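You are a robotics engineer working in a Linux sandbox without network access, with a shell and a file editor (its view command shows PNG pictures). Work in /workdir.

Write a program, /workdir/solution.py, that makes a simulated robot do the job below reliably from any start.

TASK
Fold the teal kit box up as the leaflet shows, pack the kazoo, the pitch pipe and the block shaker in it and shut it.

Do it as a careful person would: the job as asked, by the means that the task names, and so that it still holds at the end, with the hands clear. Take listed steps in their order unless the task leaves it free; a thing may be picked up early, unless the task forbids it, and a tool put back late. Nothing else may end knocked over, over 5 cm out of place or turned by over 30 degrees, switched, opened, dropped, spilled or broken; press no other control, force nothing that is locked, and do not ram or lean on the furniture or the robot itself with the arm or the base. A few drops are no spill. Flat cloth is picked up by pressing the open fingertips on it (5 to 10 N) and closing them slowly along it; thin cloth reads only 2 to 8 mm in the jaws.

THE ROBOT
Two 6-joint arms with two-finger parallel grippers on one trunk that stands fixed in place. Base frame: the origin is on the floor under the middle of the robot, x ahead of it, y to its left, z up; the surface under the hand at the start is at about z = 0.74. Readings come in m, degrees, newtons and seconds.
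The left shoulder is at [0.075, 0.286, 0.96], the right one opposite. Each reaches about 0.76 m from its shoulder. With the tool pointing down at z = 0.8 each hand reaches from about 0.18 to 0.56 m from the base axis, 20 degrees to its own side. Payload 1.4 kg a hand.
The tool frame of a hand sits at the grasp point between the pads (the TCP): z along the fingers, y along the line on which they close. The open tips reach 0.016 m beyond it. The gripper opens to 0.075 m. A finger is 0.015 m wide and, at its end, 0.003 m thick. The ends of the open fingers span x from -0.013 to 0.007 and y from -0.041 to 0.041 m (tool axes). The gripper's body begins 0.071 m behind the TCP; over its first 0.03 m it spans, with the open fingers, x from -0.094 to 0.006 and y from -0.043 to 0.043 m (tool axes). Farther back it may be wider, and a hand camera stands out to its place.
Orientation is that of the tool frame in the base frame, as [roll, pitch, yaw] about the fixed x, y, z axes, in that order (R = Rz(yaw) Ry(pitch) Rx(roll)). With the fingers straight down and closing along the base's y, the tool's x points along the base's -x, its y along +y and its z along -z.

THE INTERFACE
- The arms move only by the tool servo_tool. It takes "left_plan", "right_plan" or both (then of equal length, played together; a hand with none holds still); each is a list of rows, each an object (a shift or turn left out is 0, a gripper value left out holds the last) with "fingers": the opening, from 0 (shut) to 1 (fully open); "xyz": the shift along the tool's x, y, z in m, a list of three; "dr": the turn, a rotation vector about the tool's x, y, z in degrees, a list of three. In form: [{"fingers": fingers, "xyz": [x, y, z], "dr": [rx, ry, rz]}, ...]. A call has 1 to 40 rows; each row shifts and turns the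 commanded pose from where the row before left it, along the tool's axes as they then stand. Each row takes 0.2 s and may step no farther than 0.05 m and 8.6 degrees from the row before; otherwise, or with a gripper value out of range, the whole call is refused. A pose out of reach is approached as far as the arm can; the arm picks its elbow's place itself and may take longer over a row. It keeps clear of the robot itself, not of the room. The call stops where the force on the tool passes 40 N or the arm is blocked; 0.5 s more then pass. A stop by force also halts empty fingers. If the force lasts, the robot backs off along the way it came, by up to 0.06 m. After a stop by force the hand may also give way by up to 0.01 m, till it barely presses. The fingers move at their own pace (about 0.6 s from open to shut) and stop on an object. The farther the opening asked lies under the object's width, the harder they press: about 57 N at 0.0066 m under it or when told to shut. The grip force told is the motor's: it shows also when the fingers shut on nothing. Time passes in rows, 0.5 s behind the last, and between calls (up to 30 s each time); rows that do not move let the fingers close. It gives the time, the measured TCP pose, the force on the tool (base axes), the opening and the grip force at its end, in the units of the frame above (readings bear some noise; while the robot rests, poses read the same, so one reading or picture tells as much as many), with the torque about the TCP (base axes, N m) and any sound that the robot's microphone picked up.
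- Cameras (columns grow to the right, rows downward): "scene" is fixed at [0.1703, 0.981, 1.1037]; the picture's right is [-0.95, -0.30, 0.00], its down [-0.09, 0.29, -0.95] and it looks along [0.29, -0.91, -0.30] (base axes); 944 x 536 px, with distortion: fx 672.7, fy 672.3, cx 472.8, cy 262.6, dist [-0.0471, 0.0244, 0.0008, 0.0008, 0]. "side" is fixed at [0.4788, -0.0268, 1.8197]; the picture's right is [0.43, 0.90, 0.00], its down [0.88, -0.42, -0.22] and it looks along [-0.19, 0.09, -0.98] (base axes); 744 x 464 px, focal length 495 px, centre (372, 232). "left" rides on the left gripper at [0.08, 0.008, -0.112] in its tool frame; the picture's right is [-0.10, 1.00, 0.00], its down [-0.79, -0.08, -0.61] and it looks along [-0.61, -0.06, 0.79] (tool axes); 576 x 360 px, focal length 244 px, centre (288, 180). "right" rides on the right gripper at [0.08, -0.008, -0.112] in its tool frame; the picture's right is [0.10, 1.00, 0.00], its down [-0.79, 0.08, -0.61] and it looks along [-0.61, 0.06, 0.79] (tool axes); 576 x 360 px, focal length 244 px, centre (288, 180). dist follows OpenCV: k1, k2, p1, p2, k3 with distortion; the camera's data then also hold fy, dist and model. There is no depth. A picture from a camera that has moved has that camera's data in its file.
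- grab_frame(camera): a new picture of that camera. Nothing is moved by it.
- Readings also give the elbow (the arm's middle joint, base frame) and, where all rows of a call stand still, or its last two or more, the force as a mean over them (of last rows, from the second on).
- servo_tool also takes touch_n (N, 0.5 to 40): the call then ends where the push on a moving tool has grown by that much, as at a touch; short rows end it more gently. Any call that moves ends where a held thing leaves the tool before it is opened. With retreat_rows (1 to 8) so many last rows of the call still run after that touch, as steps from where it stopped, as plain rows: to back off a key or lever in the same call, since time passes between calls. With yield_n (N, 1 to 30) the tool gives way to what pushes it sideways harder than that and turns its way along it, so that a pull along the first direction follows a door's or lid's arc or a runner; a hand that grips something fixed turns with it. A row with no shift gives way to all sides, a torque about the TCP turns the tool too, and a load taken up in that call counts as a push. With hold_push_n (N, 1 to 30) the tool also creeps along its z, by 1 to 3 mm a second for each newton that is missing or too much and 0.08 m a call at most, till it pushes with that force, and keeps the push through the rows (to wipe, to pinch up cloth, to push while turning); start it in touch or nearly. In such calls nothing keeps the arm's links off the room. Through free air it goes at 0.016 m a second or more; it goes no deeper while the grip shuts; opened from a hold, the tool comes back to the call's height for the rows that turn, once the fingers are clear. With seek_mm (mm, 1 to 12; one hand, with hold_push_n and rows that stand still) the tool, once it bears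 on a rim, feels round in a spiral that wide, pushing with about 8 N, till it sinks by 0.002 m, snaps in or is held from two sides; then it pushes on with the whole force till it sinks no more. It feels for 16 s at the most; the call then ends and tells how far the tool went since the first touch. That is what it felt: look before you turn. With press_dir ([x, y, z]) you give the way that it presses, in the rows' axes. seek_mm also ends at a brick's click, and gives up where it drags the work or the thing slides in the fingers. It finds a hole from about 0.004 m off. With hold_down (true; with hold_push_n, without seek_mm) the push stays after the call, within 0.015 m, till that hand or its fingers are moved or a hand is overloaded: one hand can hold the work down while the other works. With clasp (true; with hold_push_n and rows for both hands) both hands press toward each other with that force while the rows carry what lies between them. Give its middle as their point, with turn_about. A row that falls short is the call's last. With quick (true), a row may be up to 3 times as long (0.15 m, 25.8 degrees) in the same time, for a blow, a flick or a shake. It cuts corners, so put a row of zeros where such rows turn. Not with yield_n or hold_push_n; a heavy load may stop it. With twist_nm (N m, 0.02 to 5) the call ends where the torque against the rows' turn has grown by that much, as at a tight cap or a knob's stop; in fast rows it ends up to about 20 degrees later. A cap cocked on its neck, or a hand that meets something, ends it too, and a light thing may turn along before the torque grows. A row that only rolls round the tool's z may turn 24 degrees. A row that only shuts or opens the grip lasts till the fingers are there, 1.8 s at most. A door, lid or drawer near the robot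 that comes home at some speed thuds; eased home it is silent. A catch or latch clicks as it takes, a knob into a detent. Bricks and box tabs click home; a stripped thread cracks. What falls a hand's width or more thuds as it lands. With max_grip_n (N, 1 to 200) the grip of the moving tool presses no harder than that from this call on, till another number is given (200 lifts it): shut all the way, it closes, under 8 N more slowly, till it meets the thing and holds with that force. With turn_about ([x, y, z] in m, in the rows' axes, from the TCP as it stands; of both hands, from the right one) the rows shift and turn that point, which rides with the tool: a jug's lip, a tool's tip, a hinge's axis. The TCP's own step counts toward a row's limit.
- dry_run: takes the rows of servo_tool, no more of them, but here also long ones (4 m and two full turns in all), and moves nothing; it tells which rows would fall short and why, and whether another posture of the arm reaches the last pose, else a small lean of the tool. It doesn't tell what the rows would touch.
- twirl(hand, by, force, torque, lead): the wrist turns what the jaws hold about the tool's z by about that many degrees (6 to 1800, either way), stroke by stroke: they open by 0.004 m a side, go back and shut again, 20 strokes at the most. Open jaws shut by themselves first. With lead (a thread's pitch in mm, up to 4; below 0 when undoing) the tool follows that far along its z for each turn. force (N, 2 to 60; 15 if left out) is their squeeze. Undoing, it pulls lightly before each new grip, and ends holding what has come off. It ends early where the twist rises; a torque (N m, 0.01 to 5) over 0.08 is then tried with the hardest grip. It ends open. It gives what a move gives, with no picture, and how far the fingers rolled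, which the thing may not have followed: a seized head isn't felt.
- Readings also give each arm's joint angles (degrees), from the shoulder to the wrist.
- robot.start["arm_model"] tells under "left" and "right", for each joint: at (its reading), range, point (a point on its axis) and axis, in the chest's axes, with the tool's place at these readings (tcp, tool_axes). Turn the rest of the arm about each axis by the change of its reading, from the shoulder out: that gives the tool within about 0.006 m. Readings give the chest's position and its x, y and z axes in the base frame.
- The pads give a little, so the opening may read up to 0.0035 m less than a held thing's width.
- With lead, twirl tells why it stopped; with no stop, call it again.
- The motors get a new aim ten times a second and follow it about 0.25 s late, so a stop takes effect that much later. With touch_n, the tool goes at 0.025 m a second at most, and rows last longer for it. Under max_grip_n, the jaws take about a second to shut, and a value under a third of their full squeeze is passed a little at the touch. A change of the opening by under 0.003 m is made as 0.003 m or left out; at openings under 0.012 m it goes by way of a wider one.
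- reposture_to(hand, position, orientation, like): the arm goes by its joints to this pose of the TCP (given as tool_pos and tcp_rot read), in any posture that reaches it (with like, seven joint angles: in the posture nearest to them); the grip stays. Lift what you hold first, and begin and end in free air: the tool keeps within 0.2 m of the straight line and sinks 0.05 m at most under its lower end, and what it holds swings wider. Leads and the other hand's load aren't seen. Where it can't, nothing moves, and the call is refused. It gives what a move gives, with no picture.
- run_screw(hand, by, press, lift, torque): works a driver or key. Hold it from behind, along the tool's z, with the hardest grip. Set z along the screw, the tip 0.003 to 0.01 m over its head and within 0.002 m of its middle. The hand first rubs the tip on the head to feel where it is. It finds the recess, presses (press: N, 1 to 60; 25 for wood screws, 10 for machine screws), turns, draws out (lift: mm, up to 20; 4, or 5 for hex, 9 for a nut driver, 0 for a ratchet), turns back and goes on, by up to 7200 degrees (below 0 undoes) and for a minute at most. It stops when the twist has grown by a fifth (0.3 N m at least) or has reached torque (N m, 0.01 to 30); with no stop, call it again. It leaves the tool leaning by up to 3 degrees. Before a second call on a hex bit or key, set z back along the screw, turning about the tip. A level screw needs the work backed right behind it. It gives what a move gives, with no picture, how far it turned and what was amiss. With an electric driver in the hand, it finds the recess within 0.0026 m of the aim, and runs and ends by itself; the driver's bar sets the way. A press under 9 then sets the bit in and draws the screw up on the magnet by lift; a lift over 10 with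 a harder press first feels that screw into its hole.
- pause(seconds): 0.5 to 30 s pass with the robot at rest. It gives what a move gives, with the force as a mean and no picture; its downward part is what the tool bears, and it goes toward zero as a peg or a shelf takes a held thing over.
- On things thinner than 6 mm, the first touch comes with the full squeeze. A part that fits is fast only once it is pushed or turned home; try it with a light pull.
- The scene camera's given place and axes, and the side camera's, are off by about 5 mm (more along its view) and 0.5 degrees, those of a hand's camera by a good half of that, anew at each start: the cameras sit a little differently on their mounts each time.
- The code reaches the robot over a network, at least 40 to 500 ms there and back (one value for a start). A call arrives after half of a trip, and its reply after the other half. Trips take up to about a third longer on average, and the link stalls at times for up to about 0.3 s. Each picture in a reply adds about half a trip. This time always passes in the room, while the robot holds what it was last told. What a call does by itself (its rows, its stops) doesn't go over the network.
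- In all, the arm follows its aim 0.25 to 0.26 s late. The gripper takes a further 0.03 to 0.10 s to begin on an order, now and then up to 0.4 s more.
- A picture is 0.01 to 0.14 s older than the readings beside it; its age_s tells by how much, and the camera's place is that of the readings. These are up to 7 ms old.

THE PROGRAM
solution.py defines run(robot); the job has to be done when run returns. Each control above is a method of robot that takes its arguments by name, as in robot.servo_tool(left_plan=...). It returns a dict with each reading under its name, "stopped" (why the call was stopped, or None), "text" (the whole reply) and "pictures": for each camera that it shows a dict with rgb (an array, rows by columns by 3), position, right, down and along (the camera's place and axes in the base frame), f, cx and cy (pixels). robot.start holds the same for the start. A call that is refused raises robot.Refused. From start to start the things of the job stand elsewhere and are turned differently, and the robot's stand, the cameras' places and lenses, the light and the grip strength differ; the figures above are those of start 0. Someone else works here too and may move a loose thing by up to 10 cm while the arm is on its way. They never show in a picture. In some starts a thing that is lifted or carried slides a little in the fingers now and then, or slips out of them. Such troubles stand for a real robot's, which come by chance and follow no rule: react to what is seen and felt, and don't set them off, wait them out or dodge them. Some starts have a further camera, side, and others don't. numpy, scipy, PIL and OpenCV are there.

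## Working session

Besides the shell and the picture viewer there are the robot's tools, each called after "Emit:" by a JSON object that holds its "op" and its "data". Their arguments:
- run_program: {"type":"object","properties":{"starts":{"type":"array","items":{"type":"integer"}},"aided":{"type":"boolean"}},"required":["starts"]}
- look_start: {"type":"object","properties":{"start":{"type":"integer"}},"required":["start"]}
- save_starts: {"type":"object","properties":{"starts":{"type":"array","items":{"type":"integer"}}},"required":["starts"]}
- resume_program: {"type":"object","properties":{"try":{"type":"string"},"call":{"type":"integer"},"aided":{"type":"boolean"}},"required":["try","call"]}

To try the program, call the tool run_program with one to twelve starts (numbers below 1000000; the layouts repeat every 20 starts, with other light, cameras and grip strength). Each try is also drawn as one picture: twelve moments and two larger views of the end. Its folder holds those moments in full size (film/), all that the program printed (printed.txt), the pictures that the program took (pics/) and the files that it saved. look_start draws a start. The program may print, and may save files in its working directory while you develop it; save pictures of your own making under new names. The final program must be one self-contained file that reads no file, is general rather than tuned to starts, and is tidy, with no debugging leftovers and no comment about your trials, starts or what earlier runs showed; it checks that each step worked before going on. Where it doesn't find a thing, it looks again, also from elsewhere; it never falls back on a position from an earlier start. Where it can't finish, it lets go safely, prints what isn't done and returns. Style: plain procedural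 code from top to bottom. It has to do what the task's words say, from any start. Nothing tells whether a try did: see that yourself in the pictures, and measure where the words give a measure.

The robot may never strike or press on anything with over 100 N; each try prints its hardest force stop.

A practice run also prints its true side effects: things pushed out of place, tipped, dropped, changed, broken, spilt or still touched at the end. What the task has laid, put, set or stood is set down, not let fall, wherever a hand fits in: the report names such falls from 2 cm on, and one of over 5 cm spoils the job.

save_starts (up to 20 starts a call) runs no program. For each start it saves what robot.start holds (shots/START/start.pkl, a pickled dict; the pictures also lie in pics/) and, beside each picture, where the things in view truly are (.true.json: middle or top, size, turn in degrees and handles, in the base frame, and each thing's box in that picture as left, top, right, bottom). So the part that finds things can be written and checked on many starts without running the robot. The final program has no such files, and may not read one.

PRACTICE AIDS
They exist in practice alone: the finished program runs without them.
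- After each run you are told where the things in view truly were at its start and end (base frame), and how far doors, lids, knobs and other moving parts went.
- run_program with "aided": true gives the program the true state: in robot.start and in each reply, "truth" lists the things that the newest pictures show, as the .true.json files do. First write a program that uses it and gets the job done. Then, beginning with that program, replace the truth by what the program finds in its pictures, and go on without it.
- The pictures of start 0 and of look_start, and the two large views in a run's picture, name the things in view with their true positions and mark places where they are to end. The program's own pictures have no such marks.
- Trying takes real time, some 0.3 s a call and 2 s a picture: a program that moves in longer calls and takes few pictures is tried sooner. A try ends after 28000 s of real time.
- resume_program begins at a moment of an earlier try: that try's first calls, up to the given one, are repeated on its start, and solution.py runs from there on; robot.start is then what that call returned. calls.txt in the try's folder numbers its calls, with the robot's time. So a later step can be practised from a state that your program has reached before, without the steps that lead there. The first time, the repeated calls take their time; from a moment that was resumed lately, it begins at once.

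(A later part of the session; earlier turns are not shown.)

```bash
cd /workdir && cat src/a_core.py
```

```text
import re
from itertools import product

import cv2
import numpy as np
from scipy.ndimage import map_coordinates
from scipy.spatial.transform import Rotation

HANDS = ('left', 'right')
MM = 0.001
TABLE_Z = 0.74
JOINTS = [0, 1, 3, 4, 5, 6]                               # the six real joints among the seven readings
FRICTION_LAG = np.array([0.25, 0.8, 0.35, 0.25, 0.4, 0.35])  # degrees by which a moving joint trails its aim
STIFFNESS = np.array([70, 68, 70, 16, 10, 10.0])          # N m per radian by which a joint is held off its aim
SAG = np.array([0, 0.05, 0.1, 0.25, 0.03, 0])             # degrees of unread give per N m of weight
ERRORS = np.array([1, 1, 1.5, 2.5, 2.2, 3.5, 3, 3, 3, 0.3, 0.3, 0.3, 3, 3, 3])   # usual sizes of an arm's part of est
TIP = np.array([0, 0, 0.018])                             # fingertip in the tool frame
ROOT = np.array([-0.087, 0, -0.057])                      # corner of the fingers' broad roots
HAND_CORNERS = [np.array(corner) * MM for corner in product((-94, 100), (-50, 50), (-90, -200))]  # from the fingertips
UP = np.array([0, 0, 1.0])
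NO_PUSH = np.zeros(3)
WORK_X, FRONT_Y, LID_Y = 365, 100, 40                     # mm: where the box is slid to fold its front, and then its lid

# What the program knows. est holds, per hand, six joint offsets (degrees), the camera's shift (mm) and
# turn (degrees) on its mount and the shift (mm) of the arm's base, and then the box's x, y (mm) and yaw (degrees).
S = {}
CAL = {'left': slice(0, 15), 'right': slice(15, 30)}
BOX = slice(30, 33)


class Failed(Exception):
    """A step could not be done."""


class Stopped(Failed):
    """A move was stopped by a jolt, or because the fingers lost touch with what was between them."""


# ---------------------------------------------------------------- geometry

def turn(v):
    """Rotation matrix of a rotation vector given in degrees."""
    return cv2.Rodrigues(np.radians(np.asarray(v, float)))[0]


def turn_of(R):
    """Rotation vector, in degrees, of a rotation matrix."""
    return Rotation.from_matrix(R).as_rotvec(degrees=True)


def unit(v):
    v = np.asarray(v, float)
    return v / np.linalg.norm(v)


def aim(yaw, lean=(0, 0)):
    """Tool orientation: fingers down, camera looking towards yaw, then turned about x and y by lean."""
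    return turn([lean[0], lean[1], 0]) @ turn([0, 0, yaw]) @ np.diag([-1.0, 1, -1])


def box_frame(place=None):
    """Origin (middle of the box's floor, on the table) and axes of the box; its +y points to the lid."""
    x, y, yaw = S['est'][BOX] if place is None else place
    return np.array([x * MM, y * MM, TABLE_Z]), turn([0, 0, yaw])


def at(xyz, R, fingers=None, push=(0, 0, 0)):
    """A waypoint from the fingertips' place (mm), orientation, opening (mm) and push (N) in the box's frame."""
    origin, axes = box_frame()
    return origin + axes @ np.asarray(xyz, float) * MM, axes @ R, fingers, axes @ push


# ---------------------------------------------------------------- arms

def load_arm(start, hand):
    model = start['arm_model'][hand]
    chest, axes = np.array(start['chest position']), np.array(start['chest axes']).T
    return {'at': np.array(model['at'])[JOINTS], 'range': np.array(model['range'])[JOINTS],
            'point': np.array(model['point'])[JOINTS] @ axes.T + chest,
            'axis': np.array([axes @ unit(model['axis'][j]) for j in JOINTS]),
            'tcp': axes @ model['tcp'] + chest,
            'R': Rotation.from_matrix(axes @ np.array(model['tool_axes']).T).as_matrix()}


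def forward(hand, q):
    """TCP position and orientation, and the joints' points and axes, at the joint angles q."""
    arm = S['arm'][hand]
    R, t, points, axes = np.eye(3), np.zeros(3), [], []
    for point, axis, angle in zip(arm['point'], arm['axis'], q - arm['at']):
        points.append(R @ point + t)
        axes.append(R @ axis)
        Q = turn(axis * angle)
        t, R = R @ (point - Q @ point) + t, R @ Q
    return R @ arm['tcp'] + t, R @ arm['R'], np.array(points), np.array(axes)


def inverse(hand, p, R, q, limits=None):
    """Joint angles near q for a TCP pose, and by how much (m) they miss it."""
    limits = S['arm'][hand]['range'] + [-2, 2] if limits is None else limits
    q = np.array(q, float)
    for _ in range(40):
        here, axes_here, points, axes = forward(hand, q)
        miss = np.r_[p - here, 0.1 * np.radians(turn_of(R @ axes_here.T))]
        if np.linalg.norm(miss) < 2e-5:
            break
        J = np.r_[np.cross(axes, here - points).T, 0.1 * axes.T]
        step = np.degrees(np.linalg.solve(J.T @ J + 1e-5 * np.eye(6), J.T @ miss))
        q = np.clip(q + step * min(1, 15 / (abs(step).max() + 1e-9)), limits[:, 0], limits[:, 1])
    return q, np.linalg.norm(miss)


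def offsets(hand, q, est=None):
    """True joint angles less the read ones: a fixed part and the give under the arm's weight."""
    p, R, points, axes = forward(hand, q)
    weights = [((points[1] + points[2]) / 2, 13, 2), ((points[2] + points[3]) / 2, 10, 3),
               (points[4], 5, 4), (p + R @ [-0.044, 0, -0.12], 10, 6)]
    torque = np.zeros(6)
    for where, newtons, joints in weights:
        arms = where - points[:joints]
        torque[:joints] += newtons * (arms[:, 0] * axes[:joints, 1] - arms[:, 1] * axes[:joints, 0])
    return (S['est'] if est is None else est)[CAL[hand]][:6] + SAG * torque


def true_forward(hand, q, est=None):
    """Like forward, but where the arm truly stands at the joint readings q."""
    p, R, points, axes = forward(hand, q + offsets(hand, q, est))
    shift = (S['est'] if est is None else est)[CAL[hand]][12:] * MM
    return p + shift, R, points + shift, axes


def read_pose(hand):
    reply = S['reply']
    return (np.array(reply[hand + '_tool_pos']),
            Rotation.from_euler('xyz', reply[hand + '_tcp_rot'], degrees=True).as_matrix())


def read_joints(hand):
    return inverse(hand, *read_pose(hand), np.array(S['reply'][hand + '_joint angles'])[JOINTS])[0]


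def tip_pose(hand):
    """Where the fingertips truly are, in the base frame."""
    p, R = true_forward(hand, read_joints(hand))[:2]
    return p + R @ TIP, R


def tip_in_box(hand):
    origin, axes = box_frame()
    return (tip_pose(hand)[0] - origin) @ axes / MM


def gap_of(hand):
    return S['reply'][hand + '_finger_gap'] / MM


def joints_for(hand, p, R, q):
    """The joint readings at which the fingertips truly have this pose."""
    tcp, shift = p - R @ TIP - S['est'][CAL[hand]][12:] * MM, offsets(hand, q)
    true, miss = inverse(hand, tcp, R, q + shift, S['arm'][hand]['range'] + shift[:, None] + [1.5, -1.5])
    return true - offsets(hand, true), miss


def take_up(hand):
    """Start counting the hand's commands from where it stands."""
    q = read_joints(hand)
    S['hand'][hand] = {'command': read_pose(hand), 'goal': tip_pose(hand), 'push': NO_PUSH, 'q': q,
                       'lead': np.zeros(6), 'travels': 0}


def resync(hand, gain):
    """In free air, take this share of the joints' error for an error in where the command lies; tell it as joint angles."""
    state = S['hand'][hand]
    aimed = state['q'] + FRICTION_LAG * state['lead'] + gain * (read_joints(hand) - state['q'])
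    state['command'] = forward(hand, aimed)[:2]
    return aimed


def expect_errors(hand):
    """The joints may be off by degrees, but the base is then shifted so that the tool reads about true in front of it."""
    arm = S['arm'][hand]
    q = inverse(hand, np.array([0.4, 0.9 * arm['point'][0][1], 0.85]), aim(0), arm['at'])[0]
    p, _, points, axes = forward(hand, q)
    effect = np.eye(15)
    effect[12:, :6] = -np.radians(np.cross(axes, p - points)).T / MM
    S['est'][CAL[hand]][12:] = effect[12:, :6] @ offsets(hand, q)
    S['cov'][CAL[hand], CAL[hand]] = effect @ np.diag(ERRORS ** 2) @ effect.T


def begin(robot):
    S.update(robot=robot, reply=robot.start, arm={hand: load_arm(robot.start, hand) for hand in HANDS}, hand={},
             bearing=dict.fromkeys(HANDS, TIP), est=np.zeros(33), cov=np.zeros((33, 33)), mounted=[],
             angles={}, landing={}, clicks=0, loose=None, items={}, source=None, again=False)
    for hand in HANDS:
        expect_errors(hand)
        take_up(hand)
    box_may_have_moved(30, 8)


def row_to(hand, q, fingers, longest=1):
    """The row that takes the hand's command towards the joint angles q, by at most so many times a row's limit."""
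    state = S['hand'][hand]
    p0, R0 = state['command']
    p, R = forward(hand, q)[:2]
    shift, twist = R0.T @ (p - p0), turn_of(R0.T @ R)
    share = longest / max(longest, np.linalg.norm(shift) / 0.049, np.linalg.norm(twist) / 8.5)
    row = {'xyz': (share * shift).tolist(), 'dr': (share * twist).tolist()}
    if fingers is not None:
        row['fingers'] = float(np.clip(fingers / 75, 0, 1))
    state['command'] = p0 + share * (p - p0), R0 @ turn(share * twist)
    return row


def step_to(hand, q, fingers, push):
    """The row to the joint angles q, with each joint aimed ahead by what friction and the push hold it back."""
    state = S['hand'][hand]
    p, R, points, axes = true_forward(hand, q)
    give = np.degrees(np.cross(axes, p + R @ S['bearing'][hand] - points) @ push / STIFFNESS)
    state['lead'] = np.clip(state['lead'] + (q - state['q']) / 0.2, -1, 1)
    state.update(q=q, goal=(p + R @ TIP, R), push=push)
    return row_to(hand, q + FRICTION_LAG * state['lead'] + give, fingers)


def solve(hand, poses):
    """Joint angles and openings along these fingertip poses; a hand that stands at a joint's end may stay there."""
    q, path = S['hand'][hand]['q'], []
    slack = 0.004 + joints_for(hand, *S['hand'][hand]['goal'], q)[1]
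    for p, R, fingers, push in poses:
        q, miss = joints_for(hand, p, R, q)
        if miss > slack:
            raise Failed(f'the {hand} hand cannot reach {p.round(3).tolist()}')
        path.append((q, fingers, push))
    return path


def play(paths, grip=None):
    """Send joint paths of equal length, 40 rows to a call."""
    for first in range(0, len(next(iter(paths.values()))), 40):
        send({hand: [step_to(hand, *row) for row in path[first:first + 40]] for hand, path in paths.items()}, grip)


def travel(hand, *waypoints):
    """Go through free air by the joints."""
    q0, path = S['hand'][hand]['q'], []
    for q, fingers, push in solve(hand, waypoints):
        n = int(np.ceil(max(np.linalg.norm((q - q0) * [1.2, 1.2, 1, 0, 0, 0]) / 3.5, abs(q - q0).sum() / 8, abs(q - q0).max() / 5.5, 0.1)))
        path += [(q0 + (q - q0) * i / n, fingers, push) for i in range(1, n + 1)]
        q0 = q
    play({hand: path})
    S['hand'][hand]['travels'] += 1
    resync(hand, max(0.2, 1 / S['hand'][hand]['travels']))


def move(step=30, angle=6, rest=0, grip=None, **paths):
    """Move one hand or both together through waypoints (position, orientation, opening in mm or None)."""
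    legs = max(len(path) for path in paths.values())
    last = {hand: (*S['hand'][hand]['goal'], S['hand'][hand]['push']) for hand in paths}
    poses = {hand: [] for hand in paths}
    for k in range(legs):
        ends = {hand: path[min(k, len(path) - 1)] for hand, path in paths.items()}
        turns = {hand: turn_of(last[hand][1].T @ ends[hand][1]) for hand in paths}
        n = int(np.ceil(max(max(np.linalg.norm(ends[hand][0] - last[hand][0]) / MM / step,
                                np.linalg.norm(turns[hand]) / angle,
                                np.linalg.norm(ends[hand][3] - last[hand][2]) / 3, 0.1) for hand in paths)))
        for hand, (p, R, fingers, push) in ends.items():
            p0, R0, push0 = last[hand]
            poses[hand] += [(p0 + (p - p0) * s, R0 @ turn(turns[hand] * s), fingers, push0 + (push - push0) * s)
                            for s in np.arange(1, n + 1) / n]
            last[hand] = p, R, push
    play({hand: solve(hand, poses[hand] + poses[hand][-1:] * rest) for hand in paths}, grip)


def insist(hand, waypoints, **how):
    """Move through waypoints, and go on after the stops that the springy card sets off."""
    for waypoint in waypoints:
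        for _ in range(4):
            try:
                move(**how, **{hand: [waypoint]})
                break
            except Stopped:
                pass


def listen(reply):
    """Keep a call's readings, and count the clicks that it heard."""
    S['reply'] = reply
    S['clicks'] += sum(line.count('click') for line in reply['text'].splitlines() if 'heard' in line)
    return reply


def send(rows, grip=None):
    """Make one call. A stop also takes the push off a hand that holds the box, so that is put on again."""
    limit = {} if grip is None else {'max_grip_n': grip}
    try:
        reply = listen(S['robot'].servo_tool(**{hand + '_plan': plan for hand, plan in rows.items()}, **limit))
        shortfalls = [float(metres) for metres in re.findall(r'short by ([\d.]+) m', reply['text'])]
        stop, trouble = reply['stopped'], max(shortfalls, default=0) > 0.012 and 'out of reach'
        for hand in rows if shortfalls else ():
            S['hand'][hand]['travels'] = 0
    except S['robot'].Refused as why:
        stop, trouble = None, why
    if stop or trouble:
        pushes = {hand: S['hand'][hand]['push'] for hand in HANDS if stop and hand not in rows and holds(hand)}
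        for hand in HANDS if stop else rows:
            take_up(hand)
        for hand, push in pushes.items():
            move(**{hand: [(*S['hand'][hand]['goal'], None, push)]})
        raise (Stopped if stop else Failed)(f'a move was cut short ({stop or trouble})')


def wait(seconds):
    listen(S['robot'].pause(seconds=seconds))


def settle(hand):
    """In free air, trim the command till the fingertips stand as near their goal as the sticking joints allow."""
    state = S['hand'][hand]
    for _ in range(3):
        if np.linalg.norm(tip_pose(hand)[0] - state['goal'][0]) < 2.5 * MM:
            break
        error, aimed = state['q'] - read_joints(hand), resync(hand, 0.6)
        state['lead'] = np.where(abs(error) > 0.35, np.sign(error), state['lead'])
        change = state['q'] + FRICTION_LAG * state['lead'] - aimed
        send({hand: [row_to(hand, aimed + share * change, None) for share in (0.3, 0.6, 0.85, 1)]})


def close_on(hand, newtons):
    """Shut the fingers with this force, and tell the opening (mm) at which they stop."""
    for _ in range(3):
        before = gap_of(hand)
        try:
            send({hand: [{'fingers': 0}]}, newtons)
        except Stopped:
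            continue
        if abs(gap_of(hand) - before) < 0.5:
            break
    return gap_of(hand)


def outward(hand, p):
    """The level direction from the arm's base to a place."""
    return unit([*(p - S['arm'][hand]['point'][0])[:2], 0])


def clears_trunk(hand, p, R):
    """Whether the hand keeps clear of the robot's own body in this pose; near it, the robot is asked."""
    if min((p + R @ corner)[0] for corner in HAND_CORNERS) > 0.24:
        return True
    state = S['hand'][hand]
    command, q = state['command'], joints_for(hand, p - [0.01, 0, 0.004], R, state['q'])[0]
    rows = [row_to(hand, state['q'] + (q - state['q']) * i / 9, 75, 10) for i in range(1, 10)]
    state['command'] = command
    return not re.search(r'short: row [\d, ]*9', S['robot'].dry_run(**{hand + '_plan': rows})['text'])


def reaches(hand, p, R):
    """Whether the arm takes this pose with room to spare, neither stretched nor cramped."""
    wrist = p - 0.2 * R[:, 2] - S['arm'][hand]['point'][0]
    return (np.linalg.norm(wrist[:2]) > 0.22
            and joints_for(hand, p + 0.012 * outward(hand, p), R, S['hand'][hand]['q'])[1] < 0.0005
            and clears_trunk(hand, p, R))


def leant(hand, places, R):
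    """The orientation R, leant to or from the arm's base as little as lets it reach all these places."""
    across = np.cross(outward(hand, np.mean(places, 0)), UP)
    for lean in sorted(range(-44, 70, 4), key=abs):
        if all(reaches(hand, p, turn(across * lean) @ R) for p in places):
            return turn(across * lean) @ R
    raise Failed(f'the {hand} hand cannot reach {places[0].round(3).tolist()}')


def tipped(hand, waypoints):
    """The least turn, about the line on which the fingers close, that brings these waypoints within reach."""
    for degrees in (0, -5, 5, -10, 10, -15, 15, -20, 20, -25, -30):
        if all(reaches(hand, p, R @ turn([0, degrees, 0])) for p, R, *_ in waypoints):
            return turn([0, degrees, 0])
    raise Failed(f'the {hand} hand cannot reach {waypoints[0][0].round(3).tolist()}')


def lift(hand, height=75, fingers=None):
    """Take the push off and go straight up till the fingertips are at least this high."""
    p, R = S['hand'][hand]['goal']
    above = np.r_[p[:2], max(p[2], TABLE_Z + height * MM)]
    insist(hand, [(p, R, fingers, NO_PUSH)], grip=200, rest=0 if fingers is None else 2)
    S['bearing'][hand] = TIP
    insist(hand, [(above, leant(hand, [above], R), fingers, NO_PUSH)], step=15)


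def park(hand):
    """Take a hand up and out to its own side."""
    side = 1 if hand == 'left' else -1
    if S['hand'][hand]['goal'][0][2] < TABLE_Z + 0.07:
        lift(hand, 90)
    travel(hand, (np.array([0.32, side * 0.42, 0.98]), aim(side * 15, (0, -10)), 0, NO_PUSH))


def holds(hand):
    return S['hand'][hand]['push'][2] < -5


def hold_down(hand, xyz, R, newtons=13):
    """Press the shut fingertips on a spot of the box, and leave them there."""
    places = [at(np.add(xyz, (0, 0, z)), R)[0] for z in (75, 10, 0)]
    R = leant(hand, places, at(xyz, R)[1])
    travel(hand, (places[0], R, 0, NO_PUSH))
    move(step=15, **{hand: [(places[1], R, 0, NO_PUSH)]})
    settle(hand)
    move(step=3, **{hand: [(places[2], R, 0, -push * UP) for push in (0, 1.5, 3, 3, 4.5, newtons)]})
```

```bash
cd /workdir && cat src/e_pack.py src/f_main.py
```

```text
# ---------------------------------------------------------------- packing and shutting

SEATS = {'pitch pipe': (24, -39), 'kazoo': (-38, 2), 'block shaker': (24, 32)}   # in the box, lengthwise along its y
CARRY = 62           # mm by which a carried instrument is lifted
# Angles of the back wall, the lid and its flap at which they come to rest, from wide open to shut.
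LID_STATES = [(38, 0, 50), (45, 22, 50), (48, 52, 50), (68, 54, 50), (84, 56, 50), (85, 68, 50), (88, 82, 70), (88, 92, 88)]
SLANT = turn([0, -20, 0])   # of the carrying hand, which keeps its broad fingers clear of the box's back


def grip_on(name, place):
    """Place and orientation of the right hand's fingertips round an instrument, and the hand's yaw."""
    p = np.array([*place[:2], floor_under(place) + 3]) * MM + TABLE_Z * UP
    radial = np.degrees(np.arctan2(*outward('right', p)[1::-1]))
    off = (place[2] - radial + 90) % 180 - 90
    offs = (0, -radial) if name == 'pitch pipe' else (off, off - 180 * np.sign(off))
    leans = sorted(product((0, 8, -8, 16, -16, 24, -24), range(-30, 56, 5)), key=lambda lean: 3 * abs(lean[0]) + abs(lean[1]))
    for (side, back), off in product(leans, offs):
        R = aim(radial + off) @ SLANT @ turn([0, back, 0]) @ turn([side, 0, 0])
        if all(reaches('right', p + shift * MM, R) for shift in (0, CARRY * UP, -45 * R[:, 2])):
            return p + abs(R[2, 1]) * (ITEMS[name][1] / 2 + 10) * MM * UP, R, radial + off
    raise Failed(f'the {name} is out of reach')


def awkward(R, yaw):
    """Whether a grip is far from the slant that suits the box."""
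    side, back, _ = turn_of((aim(yaw) @ SLANT).T @ R)
    return abs(side) > 4 or not -12 < back < 7


def floor_under(place):
    """Height (mm) of what an instrument at this place lies on: the box's floor, or the table."""
    origin, axes = box_frame()
    return CARD if (abs((place[:2] - origin[:2] / MM) @ axes[:2, :2]) < 83).all() else 0


def hover_over(name):
    """Bring the right hand over an instrument, measure from there where it lies now, and tell the grip on it.

    The view is turned only so far along the table, which glares in that direction.
    """
    for attempt, limit in enumerate((35, 35, 0, 70, 35, 0)):
        if S['items'].get(name) is None:
            survey([name], max(2, attempt + 1))
        place, S['items'][name] = S['items'][name], None
        if place is None:
            break
        p, R, yaw = grip_on(name, place)
        view = turn([0, 0, np.clip(yaw, -limit - 20, limit) - yaw]) @ R
        above = p - 0.08 * view[:, 2]
        travel('right', (above, leant('right', [above], view), 75, NO_PUSH))
        S['items'][name] = seen = spot_item(name, [grab('right')], place[:2], 150, 1.5)
        if seen is not None:
            shift = np.r_[(seen - place)[:2], 0]
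            turned = 0 if name == 'pitch pipe' else (seen[2] - place[2] + 90) % 180 - 90
            if np.linalg.norm(shift) < 15 and abs(turned) < 12:
                return p + shift * MM, turn([0, 0, turned]) @ R, yaw + turned
    raise Failed(f'the {name} is not to be found')


def take(name, p, R):
    """Pick up the instrument under the right hand with this grip; tell the fingertips' height (mm) over its base."""
    width = ITEMS[name][1]
    wide = min(75, width + 24)
    travel('right', (p + CARRY * MM * UP, R, None, NO_PUSH))
    move(step=15, grip=200, right=[(p - back * MM * R[:, 2], R, wide, NO_PUSH) for back in (45, 32)])
    settle('right')
    move(step=6, right=[(p, R, wide, NO_PUSH)])
    if abs(close_on('right', 18) - width) > 7:
        raise Failed(f'the fingers missed the {name}')
    S['source'] = p, R
    move(step=10, right=[(p + CARRY * MM * UP, R, None, NO_PUSH)])
    return (p[2] - TABLE_Z) / MM - floor_under(p / MM)


def set_down(p, R):
    """Carry what the right hand holds to a place, lower it till it stands, and let go."""
    held = gap_of('right')
    over = np.r_[p[:2], S['hand']['right']['goal'][0][2]]
    move(step=18, right=[(over, R, None, NO_PUSH)])
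    settle('right')
    if gap_of('right') < held - 8:
        raise Failed('an instrument slipped from the fingers')
    move(step=8, right=[(p + 0.008 * UP, R, None, NO_PUSH)])
    move(step=3, rest=2, right=[(p - 0.0005 * UP, R, None, NO_PUSH)])
    S['source'] = None
    move(step=12, grip=200, right=[(p, R, held + 12, NO_PUSH)] * 3 + [(p - 0.04 * R[:, 2], R, None, NO_PUSH)])
    lift('right', 90)


def set_aside(name):
    """Move an instrument to a bare spot of the table that is in easy reach and out of the blank's way."""
    others = [place[:2] for other, place in S['items'].items() if other != name and place is not None]
    spots = [spot for spot in S['bare spots'] if all(np.linalg.norm(spot - other) > 95 for other in others)]
    if not spots:
        raise Failed(f'there is no room to set the {name} aside')
    p, R, yaw = hover_over(name)
    p = np.r_[spots[0], take(name, p, R)] * MM + TABLE_Z * UP
    turns = sorted(range(-90, 91, 15), key=lambda degrees: abs(yaw + degrees - 10))
    for degrees in turns:
        if all(reaches('right', p + z * UP, turn([0, 0, degrees]) @ R) for z in (0, CARRY * MM)):
            set_down(p, turn([0, 0, degrees]) @ R)
            S['items'][name] = np.r_[spots[0], yaw + degrees]
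            return
    raise Failed(f'the {name} cannot be set aside')


def in_the_way(name):
    """Whether the blank would come near an instrument as it slides to where it is folded."""
    length, width, _ = ITEMS[name]
    place, first = S['items'][name], S['est'][BOX]
    ends = place[:2] + np.outer([-1, 0, 1], turn([0, 0, place[2]])[:2, 0]) * (length - width) / 2
    for share in np.linspace(0.2, 1, 9):
        x, y, yaw = first + share * (np.array([min(WORK_X, S['room'] - 152), FRONT_Y, 0]) - first)
        rim = RIM[:, :2] @ turn([0, 0, yaw])[:2, :2].T + (x, y)
        if np.linalg.norm(rim[:, None] - ends, axis=2).min() < width / 2 + 32 * share:
            return True
    return False


def make_room():
    """Set aside the instruments that lie in the way of the folding."""
    for name in sorted(ITEMS, key=lambda name: S['items'][name][0] if S['items'].get(name) is not None else 0):
        if S['items'].get(name) is not None and in_the_way(name):
            set_aside(name)
    park('right')


def look_into_box():
    """Measure the box's place from the right hand, and tell which instruments lie on its floor."""
    picture = look('right', at((0, -45, 105), aim(90, (8, 0))))
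    origin, axes = box_frame()
    packed = []
    for name, (length, width, _) in ITEMS.items():
        place = spot_item(name, [picture], origin[:2] / MM, 130, 1.5)
        if place is not None and floor_under(place):
            S['items'][name] = place
            ends = place[:2] + np.outer([-1, 1], turn([0, 0, place[2]])[:2, 0]) * (length - width) / 2
            if (abs((ends - origin[:2] / MM) @ axes[:2, :2] - [0, 4]) < np.array([79, 81]) - width / 2).all():
                packed.append(name)
    return packed


def pack():
    """Set the instruments down in the box, one after the other, till all three are seen in it."""
    park('left')
    for _ in range(7):
        packed = look_into_box()
        missing = [name for name in SEATS if name not in packed]
        if not missing:
            return
        name = missing[0]
        p, R, yaw = hover_over(name)
        if awkward(R, yaw):
            set_aside(name)
            p, R, yaw = hover_over(name)
        height = take(name, p, R)
        half_turned, R = (turn([0, 0, share * (90 - yaw)]) @ R for share in (0.5, 1))
        before = at((SEATS[name][0], -120, CARRY + height), R)
        move(step=18, right=[((S['hand']['right']['goal'][0] + before[0]) / 2, half_turned, None, NO_PUSH), before])
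        measure_box(grab('right'))
        p, R, *_ = at((*SEATS[name], CARD + height), R)
        set_down(p, R)
        S['items'][name] = np.r_[p[:2] / MM, S['est'][BOX][2] + 90]
    raise Failed(f"not in the box: {', '.join(missing)}")


def behind_lid(wall, lid, up, lean, clear=0):
    """The left hand's shut fingers against the lid's outside, so far up from its crease."""
    return at(on_panel('lid', (0, 131.6 + up, -3.5 - clear), {'back wall': wall, 'lid': lid}), aim(0, (lean, 0)), 0)


def astride_hinge(lid, gap=72, lean=None, push=(0, 0)):
    """The left hand with one finger on the lid and the other behind the upright back wall."""
    front = on_panel('lid', (0, 197 + (lid - 60) / 5, -1), {'back wall': 90, 'lid': lid})
    R = aim(0, (lid - 97 if lean is None else lean, 0))
    return at(front + R[:, 1] * (gap / 2 + 1.5), R, gap, (0, *push))


def before_flap(y, z, push=0):
    """The right hand's shut fingers, with the corner that faces the box at this place."""
    return at((0, y - 2.5, z - 1.5), aim(0, (30, 0)), 0, (0, push, 0))


def bring_lid_over():
    """Sweep the back wall upright and the lid two thirds down from behind, and keep them so with the left hand."""
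    wall, lid = angle('back wall'), angle('lid')
    if lid < 20:
        park('right')
        box_may_have_moved(6, 1)
        look_over_box()
        park('left')
    look('right', at((-10, -135, 110), aim(25, (25, 0))))
    if wall + lid < 135:
        hold_front_wall()
    S['loose'] = 'back wall'
    beyond = np.array([S['est'][BOX][0], LID_Y + 310, 190]) * MM + TABLE_Z * UP
    travel('left', (beyond, leant('left', [beyond], aim(0, (-25, 0))), 0, NO_PUSH))
    sweep = [(55, 5, 115, -48), (62, 10, 105, -45), (62, 12, 55, -45), (75, 22, 55, -40), (91, 35, 55, -35)]
    sweep, up = (sweep, 120) if lid < 20 else ([(85, min(lid, 50), 25, -40)], 25)
    move(step=15, left=[behind_lid(wall, lid, up, -45, 70), behind_lid(wall, lid, up, -50, 15)])
    move(step=6, left=[behind_lid(wall, lid, up, -50)] + [behind_lid(max(wall, b), *rest) for b, *rest in sweep]
         + [behind_lid(91, 50, 62, -30), behind_lid(91, 62, 62, -26)])
    move(step=2.5, left=[astride_hinge(60, gap, -24) for gap in np.linspace(4, 75, 16)])
    move(step=3, angle=2, left=[astride_hinge(60, 75)])
    if holds('right'):
        move(step=8, right=[at(xyz, aim(0, (40, 0)), 0) for xyz in ((0, -81, 48), (0, -95, 58), (0, -135, 90))])
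    insist('left', [astride_hinge(66, push=(-1, -0.5))], step=2)
    S['angles'].update({'back wall': 90, 'lid': 65, 'lid flap': FLAP_REST})


def press_lid(z, push):
    """Bring the right hand's fingertips down to this height over the lid's front edge; tell how high they stop."""
    def pose(height, newtons=0):
        return at((0, -73, height), aim(0, (3, 0)), 14, (0, 0, -newtons))

    move(step=8, right=[pose(110)])
    insist('right', [pose(z), pose(z, push)], step=3, rest=1)
    return tip_in_box('right')[2]


def tuck_flap_in(z):
    """Lead the flap into the box with a fingertip, which clings to its face, and press the lid down to this height.

    The fingertip comes down along the lid's arc, bends the flap square and lowers it; while the flap's
    edge still stands on the front wall, it pushes the flap further in.
    """
    def on_flap(lid):
        return before_flap(*on_panel('lid flap', (0, 315, -1.5), {**S['angles'], 'lid': lid})[1:])

    way_out = [before_flap(-90, 57), before_flap(-125, 60), before_flap(-125, 110)]
    move(step=12, right=[before_flap(-135, 150), on_flap(48)])
    settle('right')
    move(step=5, right=[on_flap(lid) for lid in (54, 60, 65, 70)])
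    move(step=2.5, rest=1, right=[before_flap(-66, 76, 2)], left=[astride_hinge(70, push=(-2, 0))])
    for y in (-65, -60, -55):
        move(step=3, rest=1, right=[before_flap(y, 54, 2)])
        insist('left', [astride_hinge(84, push=(-1.5, -1))], step=2, angle=2)
        move(step=5, right=way_out)
        if press_lid(z, 3) < 68:
            wait(8)
            break
        lift('right', 110)
        insist('left', [astride_hinge(76, push=(-2.5, 0))], step=2, angle=2)
        move(step=8, right=way_out[::-1])
    lift('right', 120)
    insist('left', [astride_hinge(84, 75)], step=5)
    lift('left', 130)
    park('left')
    wait(8)
    S['angles'].update({'back wall': 88, 'lid': 92, 'lid flap': 88})


def lid_opening():
    """Tell by how many degrees the lid stands open.

    The right hand looks from the front, clear of a lid that has sprung up. A lid that is down is
    then measured from behind, where its front edge shows against the table.
    """
    S['loose'] = 'back wall'
    box_may_have_moved(8, 2)
    picture = look('right', at((0, -135, 150), aim(85, (30, 0))))
    S['angles'].update(best_cover(picture, *camera_in_box(picture), ['back wall', 'lid', 'lid flap'], LID_STATES))
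    if angle('lid') > 75:
        S['loose'] = None
        park('right')
        look('left', at((0, 150, 150), aim(-85, (-40, 0))), 'lid')
        park('left')
    return 180 - angle('back wall', 'lid')


def shut():
    """Shut the lid, and see that it stays shut.

    The lid is pressed flush only once it holds by itself, for that would flatten a flap that has stayed outside.
    """
    opening = lid_opening() if S['loose'] else 180 - angle('back wall')
    for z in (55, 55, 52, 48):
        if opening > 8:
            bring_lid_over()
            tuck_flap_in(z)
            opening = lid_opening()
        if opening <= 8:
            travel('right', before_flap(-125, 130))
            press_lid(48, 7)
            wait(10)
            lift('right', 120)
            opening = lid_opening()
            if opening < 3.5:
                return
    raise Failed('the lid does not stay shut')


# ---------------------------------------------------------------- the job

# Views from which each hand learns its arm's offsets: shift from the box's middle (mm), and orientation.
VIEWS = {'left': [((-20, 60, 170), aim(0)), ((0, 100, 110), aim(-70)), ((0, 20, 100), aim(55))],
         'right': [((-10, -70, 170), aim(30)), ((0, -90, 100), aim(90, (15, 0))), ((-20, -100, 100), aim(0, (10, 10)))]}


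def get_bearings():
    """Find the blank, learn from it where the hands truly are, and find the instruments and the free table."""
    pictures = [grab(camera) for camera in S['robot'].start['pictures']]
    park('right')
    for xy in ((330, 250), (330, 20), (450, 150), None):
        if find_box(pictures):
            break
        if xy is None:
            raise Failed('the box is not to be seen')
        pictures.append(look_down_on('left', xy, 0, 230))
    middle = np.array([np.clip(S['est'][BOX][0], 320, 420), S['est'][BOX][1], 0])
    for hand, views in VIEWS.items():
        pictures = [look(hand, ((middle + shift) * MM + TABLE_Z * UP, R)) for shift, R in views]
        if hand == 'left':
            S['room'] = free_table_beyond(pictures)
            park('left')
    S['bare spots'] = bare_spots(survey(list(ITEMS)))


def let_go():
    """Put back what the right hand carries, open both hands and take them out of the way."""
    for hand in reversed(HANDS):
        try:
            if hand == 'right' and S['source'] and gap_of(hand) > 10:
                set_down(*S['source'])
            lift(hand, 120, min(75, gap_of(hand) + 20) if gap_of(hand) > 0.5 else None)
            park(hand)
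        except Failed as why:
            print(f'The {hand} hand is not clear: {why}.')
    S['source'] = None
    box_may_have_moved(8, 3)


STEPS = [('find the box and the instruments', get_bearings),
         ('make room for the folding', make_room),
         ('fold the sides up', raise_sides),
         ('fold the front ears in', fold_front_ears),
         ('fold the back ears in', fold_back_ears),
         ('crease the inner wall', crease_inner_wall),
         ('fold the front wall up', raise_front_wall),
         ('lock the inner wall', lock_front_wall),
         ("fold the lid's wings and flap up", raise_wings_and_flap),
         ('square the back ears', square_back_ears),
         ('fold the back wall up', raise_back_wall),
         ('pack the instruments', pack),
         ('shut the lid', shut)]


def run(robot):
    begin(robot)
    for number, (what, step) in enumerate(STEPS):
        for attempt in range(4):
            S['again'] = attempt > 0
            try:
                step()
                break
            except Failed as why:
                print(f'Trying to {what}: {why}.')
                let_go()
        else:
            print('Not done: ' + '; '.join(what for what, _ in STEPS[number:]) + '.')
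            return
    print('The box is folded, packed and shut.')
```

```bash
cd /workdir && cat src/c_find.py; cat my/sv.py; ls runs/101_start37/c | grep spot
```

```text
# ---------------------------------------------------------------- finding things

# Length and width of each instrument, and the heights between which its colour shows, in mm.
ITEMS = {'pitch pipe': (52, 52, (16, 18)), 'kazoo': (108, 22, (0, 13)), 'block shaker': (70, 34, (0, 30))}
SHAPES = {**ITEMS, 'kazoo cap': (21, 21, (16, 24))}


def from_above(picture, layer, centre, half, step, height):
    """A picture's layer redrawn on a level plane (mm), rows along x and columns along y; 0 where it isn't seen."""
    ticks = np.arange(-half, half + 1, step)
    x, y = np.meshgrid(centre[0] + ticks, centre[1] + ticks, indexing='ij')
    points = np.stack([x, y, np.full(x.shape, height)], -1) * MM + TABLE_Z * UP
    p, R = camera_pose(picture)
    pixels = project(picture, p, R, points).astype(np.float32)
    return cv2.remap(layer * picture['usable'], pixels, None, cv2.INTER_LINEAR) * ((points - p) @ R[:, 2] > 0.03)


def match_shape(pictures, layers, outlines, yaws, centre, half, step, height):
    """Score (1 at best), x, y and yaw at which a flat shape covers the layers' evidence and its surroundings don't."""
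    total = sum(from_above(picture, layer, centre, half, step, height) for picture, layer in zip(pictures, layers))
    seen = sum(from_above(picture, 1, centre, half, step, height) for picture in pictures)
    evidence = (total / np.maximum(seen, 1)).astype(np.float32)
    size = max(np.linalg.norm(outline, axis=1).max() for outline in outlines)
    band = int(np.ceil((8 + size / 20) / step))
    radius = int(size / step) + band + 2
    best = (-1, 0, 0, 0)
    for yaw in yaws:
        shape = np.zeros((2 * radius + 1, 2 * radius + 1), np.float32)
        for outline in outlines:
            corners = (outline @ turn([0, 0, yaw])[:2, :2].T)[:, ::-1] / step + radius
            cv2.fillPoly(shape, [np.round(corners * 16).astype(np.int32)], 1, shift=4)
        ring = cv2.dilate(shape, cv2.getStructuringElement(cv2.MORPH_ELLIPSE, (2 * band + 1, 2 * band + 1))) - shape
        inside, around = (cv2.filter2D(evidence, -1, part / part.sum(), borderType=cv2.BORDER_CONSTANT) for part in (shape, ring))
        scores = np.minimum(inside, -around) / 2 + (inside - around) / 4
        row, column = np.unravel_index(scores.argmax(), scores.shape)
        best = max(best, (scores.max(), centre[0] - half + row * step, centre[1] - half + column * step, yaw))
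    return best


def find_box(pictures):
    """Search the whole table for the box's outline; put the estimate there, and tell if it was found."""
    outlines = [on_panel(name, np.c_[panel[3], np.zeros(len(panel[3]))])[:, :2] for name, panel in PANELS.items()]
    score, *place = match_shape(pictures, [picture['teal'] for picture in pictures], outlines,
                                range(-60, 61, 3), (400, 100), 600, 5, CARD)
    if score > 0.3:
        S['est'][BOX] = place
        box_may_have_moved(15, 4)
    return score > 0.3


def measure_box(picture, creases=()):
    """Fit the box near where it last stood, or else wherever the picture shows it; tell if that worked."""
    box_may_have_moved(3, 1)
    known = S['est'].copy(), S['cov'].copy()
    if fit_box(picture, creases) or (find_box([picture]) and fit_box(picture, creases)):
        return True
    S['est'], S['cov'] = known
    return False


def look(hand, waypoint, *creases):
    """Look at the box from a waypoint, or failing that from places near it; measure its place and these creases."""
    side = 1 if hand == 'left' else -1
    for shift in ((0, 0, 0), (-10, 25, 50), (-20, -25, 100), (-30, 60, 20)):
        p = waypoint[0] + np.array(shift) * [1, side, 1] * MM
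        try:
            travel(hand, (p, leant(hand, [p], waypoint[1]), 75, NO_PUSH))
        except Failed:
            continue
        picture = grab(hand)
        if S['mounted'].count(hand) < 2 and learn_mount(picture):
            S['mounted'].append(hand)
        if measure_box(picture, creases):
            return picture
    raise Failed('the box does not look as it should')


def look_over_box():
    look('left', at((-10, 70, 140), aim(0)))


def hues(picture):
    """Logarithms of red over green and of green over blue, and the latter's value for the table's wood."""
    logs = np.log(cv2.GaussianBlur(picture['rgb'].astype(np.float32), (0, 0), 0.8) + 8)
    red, yellow = logs[..., 0] - logs[..., 1], logs[..., 1] - logs[..., 2]
    wood = (red > 0.03) & (red < 0.45) & (yellow > 0.18) & (yellow < 0.7)
    return red, yellow, np.median(yellow[wood]) if wood.any() else 0.35


def item_evidence(picture, name):
    """From -1 to 1, how far each pixel has the colour of this instrument."""
    red, yellow, wood = hues(picture)
    cap = cv2.morphologyEx((red - 0.55) / 0.1, cv2.MORPH_CLOSE, np.ones((21, 21)))
    if name == 'pitch pipe':
        margin = np.min([(0.6 * wood - yellow) / 0.06, (0.25 - abs(red)) / 0.08, (picture['green'] - 22) / 8], 0)
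    elif name == 'block shaker':
        margin = np.min([red - 0.6 * wood - 0.13, red - 0.75 * yellow - 0.04, yellow - 0.03, 1.3 - red], 0) / 0.06
    elif name == 'kazoo':
        around = cv2.medianBlur(np.clip(100 * yellow, 0, 255).astype(np.uint8), 61) / 100
        pale = np.minimum((yellow - around - 0.18) / 0.08, np.maximum((yellow - wood - 0.2) / 0.15, 0))   # under glare
        body = np.min([np.maximum((yellow - 0.9) / 0.2, pale), (0.6 - red) / 0.1, (red + 0.2) / 0.1], 0)
        margin = np.maximum(body, np.minimum(cap, 0))
    else:
        margin = cap
    return np.clip(margin, -1, 1).astype(np.float32)


def footprint(name):
    """An instrument's outline, lengthwise along x."""
    circle = [(np.cos(a), np.sin(a)) for a in np.linspace(0, 2 * np.pi, 24)]
    corners = {'kazoo': [(1, 1), (0, 1), (-1, 0.4), (-1, -0.4), (0, -1), (1, -1)],
               'block shaker': [(1, 1), (-1, 1), (-1, -1), (1, -1)]}
    return np.array(corners.get(name, circle)) * SHAPES[name][:2] / 2


def shadow(name, picture, xy, yaw):
    """The outline, about its middle, of the piece of table that an instrument at this place hides from a camera."""
    eye = camera_pose(picture)[0] / MM - [*xy, TABLE_Z / MM]
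    outline = footprint(name) @ turn([0, 0, yaw])[:2, :2].T
    points = [eye[:2] + (outline - eye[:2]) * eye[2] / (eye[2] - height) for height in SHAPES[name][2]]
    return cv2.convexHull(np.concatenate(points).astype(np.float32))[:, 0]


def spot_item(name, pictures, centre, half, step):
    """x, y (mm) and yaw of an instrument within half of centre, or None.

    It is sought as a flat shape and then fitted as a solid. The kazoo's red cap tells its middle, and tells
    it from other yellow things where its shape is in doubt.
    """
    span = {'kazoo': 360, 'block shaker': 180}.get(name, 1)
    layers = [item_evidence(picture, name) for picture in pictures]
    rough, *xy, _ = match_shape(pictures, layers, [footprint(name)], range(0, span, 6), centre, half, step, np.mean(SHAPES[name][2]))
    score, *place = max(match_shape([picture], [layer], [shadow(name, picture, xy, yaw)], [0], xy, 130, 1.5, 0)[:3] + (yaw,)
                        for picture, layer in zip(pictures, layers) for yaw in range(0, span, 3))
    if rough < 0.2 or max(rough, score) < 0.42 or np.linalg.norm(np.subtract(place[:2], xy)) > 45:
        return None
    if name == 'kazoo':
        cap = spot_item('kazoo cap', pictures, place[:2], 75, 1.5)
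        if cap is not None:
            place[:2] = cap[:2]
        elif score < 0.5:
            return None
    return np.array(place, float)


def look_down_on(hand, xy, yaw, height):
    """A picture that has a place of the table (mm) in the clear, above the fingers."""
    p = np.array([*xy, height]) * MM + TABLE_Z * UP
    p[0] = np.clip(p[0], 0.27, 0.5)
    travel(hand, (p, leant(hand, [p], aim(yaw)), 75, NO_PUSH))
    return grab(hand)


def survey(names, least=2):
    """Look over the table on the right from at least so many sides, till these instruments are found; tell the pictures."""
    pictures, around = [], (S['est'][BOX][0] + 20, min(S['est'][BOX][1] - 330, -170))
    for shift, yaw in (((-60, 0), 0), ((0, -30), 75), ((70, 0), 10), ((0, 40), -55), ((-70, 130), 45), ((-70, -130), -20)):
        pictures.append(look_down_on('right', np.add(around, shift), yaw, 200))
        if len(pictures) >= least:
            S['items'].update({name: spot_item(name, pictures, (570, -130), 372, 3) for name in names})
            if all(S['items'][name] is not None for name in names):
                break
    return pictures


def bare_table(pictures, centre, half, step):
    """A map round a place (mm) of where any of the pictures shows the table's wood."""
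    bare = 0
    for picture in pictures:
        red, yellow, wood = hues(picture)
        wooden = (yellow > 0.5 * wood) & (yellow < 0.85) & (red > 0) & (red < 0.75 * yellow + 0.04)
        bare = np.maximum(bare, from_above(picture, wooden.astype(np.float32), centre, half, step, 0))
    return bare


def bare_spots(pictures):
    """Places (mm) in easy reach of the right hand that have nothing near but instruments, the handiest first."""
    centre, half, step = np.array([410, -290]), 180, 5
    places = centre - half + step * np.moveaxis(np.indices((2 * half // step + 1,) * 2), 0, -1)
    bare = bare_table(pictures, centre, half, step)
    for name, place in S['items'].items():
        if place is not None:
            bare[np.linalg.norm(places - place[:2], axis=2) < ITEMS[name][0] / 2 + 25] = 1
    roomy = (cv2.blur(bare, (23, 25)) > 0.93) & (abs(places - centre) <= [80, 100]).all(2)
    return sorted(places[roomy], key=lambda spot: np.linalg.norm(spot - [370, -210]))


def free_table_beyond(pictures):
    """How far from the robot (x, mm) the table is bare behind the blank, where the leaflet stands."""
    origin, axes = box_frame()
    blank = (origin / MM + RIM @ axes.T)[:, 0].max()
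    free = bare_table(pictures, (blank, origin[1] / MM), 120, 2)[65:].mean(1) > 0.7
    return blank + 10 + 2 * np.argmin(np.r_[free, False])
exec(open('/workdir/cases.py').read())
import sys
def show(f,k=0):
    c=load(glob.glob(f'/workdir/runs/{f}')[-1]); p=c['pictures'][k]; n=c['name']; e=item_evidence(p,n)*p['usable']
    r=spot_item(n,c['pictures'],*c['args']); t=c['true']; P,R=camera_pose(p)
    uv=project(p,P,R,np.array([t[0]*MM,t[1]*MM,.755])).astype(int); z=2
    im=cv2.resize(p['rgb'],None,fx=z,fy=z,interpolation=cv2.INTER_CUBIC); cs,_=cv2.findContours((cv2.resize(e,None,fx=z,fy=z)>0).astype(np.uint8),cv2.RETR_LIST,cv2.CHAIN_APPROX_NONE); cv2.drawContours(im,cs,-1,(255,0,255),1)
    if r is not None:
        o=shadow(n,p,r[:2],r[2])+r[:2]; cv2.polylines(im,[(project(p,P,R,np.c_[o*MM,np.full(len(o),.74)])*z).astype(np.int32)],True,(0,255,0),1)
    return cv2.getRectSubPix(im,(380,380),tuple((uv*z).astype(float)))
if __name__=='__main__': sheet([show(f) for f in sys.argv[1:]],3)
spot_027_10.pkl
spot_027_8.pkl
spot_027_9.pkl
spot_033_11.pkl
spot_546_65.pkl
spot_546_66.pkl
spot_546_67.pkl
spot_552_68.pkl
spot_569_71.pkl
spot_569_72.pkl
spot_569_73.pkl
spot_572_74.pkl
spot_574_75.pkl
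spot_590_78.pkl
spot_590_79.pkl
spot_590_80.pkl
spot_592_81.pkl
spot_608_84.pkl
spot_608_85.pkl
spot_608_86.pkl
spot_611_87.pkl
spot_614_88.pkl
spot_634_91.pkl
spot_634_92.pkl
spot_634_93.pkl
spot_637_94.pkl
spot_656_97.pkl
spot_656_98.pkl
spot_656_99.pkl
spot_659_100.pkl
spot_679_103.pkl
spot_679_104.pkl
spot_679_105.pkl
spot_682_106.pkl
spot_710_109.pkl
spot_710_110.pkl
spot_710_111.pkl
spot_713_112.pkl
spot_732_115.pkl
spot_732_116.pkl
spot_732_117.pkl
spot_735_118.pkl
spot_754_120.pkl
spot_754_121.pkl
spot_754_122.pkl
spot_758_123.pkl
spot_763_124.pkl
spot_765_125.pkl
spot_767_126.pkl
spot_770_127.pkl
spot_773_128.pkl
spot_785_130.pkl
spot_785_131.pkl
spot_785_132.pkl
spot_790_133.pkl
spot_792_134.pkl
spot_794_135.pkl
spot_797_136.pkl
spot_800_137.pkl
```

```bash
cd /workdir && python3 my/sv.py '101_start37/c/spot_608_86*' '101_start37/c/spot_611*' '101_start37/c/spot_634_93*' '101_start37/c/spot_637*' '101_start37/c/spot_754_122*' '101_start37/c/spot_592*'; cat cases.py spots.py
```

```text
import pickle, glob, numpy as np
exec(''.join(open(f).read() for f in sorted(glob.glob('/workdir/src/[a-y]*.py'))))
from PIL import Image
np.set_printoptions(precision=2, suppress=True, linewidth=200)
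def revive(p):
    p = dict(p); p['rgb'] = cv2.imdecode(p.pop('png'), 1); hand = p['hand']
    q = prepared(p); q['hand'] = hand
    if hand: q['usable'] = beside_gripper(q, q['gap']); q['teal'] = q['teal'] * q['usable']
    return q
def load(f):
    c = pickle.load(open(f, 'rb')); S.update({'loose': None, **c['S']})
    if 'picture' in c: c['picture'] = revive(c['picture'])
    if 'pictures' in c: c['pictures'] = [revive(p) for p in c['pictures']]
    return c
def overlay(c, p, R, ang, s=1.0, col=(255, 0, 0)):
    im = cv2.resize(c['rgb'], None, fx=s, fy=s, interpolation=cv2.INTER_CUBIC)
    for n, (A, t) in panel_frames(ang).items():
        o = np.array(PANELS[n][3]) @ A[:, :2].T + t + np.sign((p - t) @ A[:, 2]) * CARD / 2 * A[:, 2]
        cv2.polylines(im, [np.clip(((project(c, p, R, o) + .5) * s - .5) * 8, -1e5, 1e5).astype(np.int32)], True, col, 1, cv2.LINE_AA, 3)
    return im
def sheet(ims, cols=3, out='/workdir/my/m.png'):
    ims = list(ims) + [ims[0] * 0] * (-len(ims) % cols)
    Image.fromarray(np.vstack([np.hstack(ims[i:i + cols]) for i in range(0, len(ims), cols)])).save(out)
exec(open('/workdir/cases.py').read())
import sys
from multiprocessing import Pool
cv2.setNumThreads(1)
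_m=match_shape; L={}
def match_shape(*a): r=_m(*a); L['r'].append(r); return r
def one(f):
    c=load(f); L['r']=[]; g=spot_item(c['name'],c['pictures'],*c['args']); r=np.array(max(L['r'][1:])); r[3]=g[2] if g is not None else np.nan; t=c['true']; L['rough']=L['r'][0][0]
    return f.split('runs/')[1].replace('/c/spot','').replace('start','')[:-4],c['name'],len(c['pictures']),c['args'][1],r[0],r[1:3]-t[:2],(r[3]-t[2]+90)%180-90,np.abs(t[:2]-c['args'][0]).max()<c['args'][1],round(float(L['rough']),2)
fs=[f for p in sys.argv[1:] for f in sorted(glob.glob(f'/workdir/runs/{p}/c/spot_*'))]
fs=[f for f in fs if not ('087_' in f and int(f.split('spot_')[1][:3])>700)]
R=Pool(2).map(one,fs)
for n in ITEMS:
    tp=sorted([r for r in R if r[1]==n and np.linalg.norm(r[5])<35],key=lambda r:r[4]); fp=sorted([r for r in R if r[1]==n and not np.linalg.norm(r[5])<35],key=lambda r:-r[4])
    print(n,len(tp),len(fp),'missed',[(r[0],r[3]) for r in fp if r[7]][:6])
    print('  low ',[(r[0],r[2],r[3],round(float(r[4]),2),r[8]) for r in tp[:5]]); print('  fp  ',[(r[0],r[2],r[3],round(float(r[4]),2),r[8]) for r in fp[:4]])
    if n!='pitch pipe': print('  yaw close',np.round(sorted(abs(r[6]) for r in tp if r[3]==150)[-6:]),'far',np.round(sorted(abs(r[6]) for r in tp if r[3]>150)[-6:]))
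```

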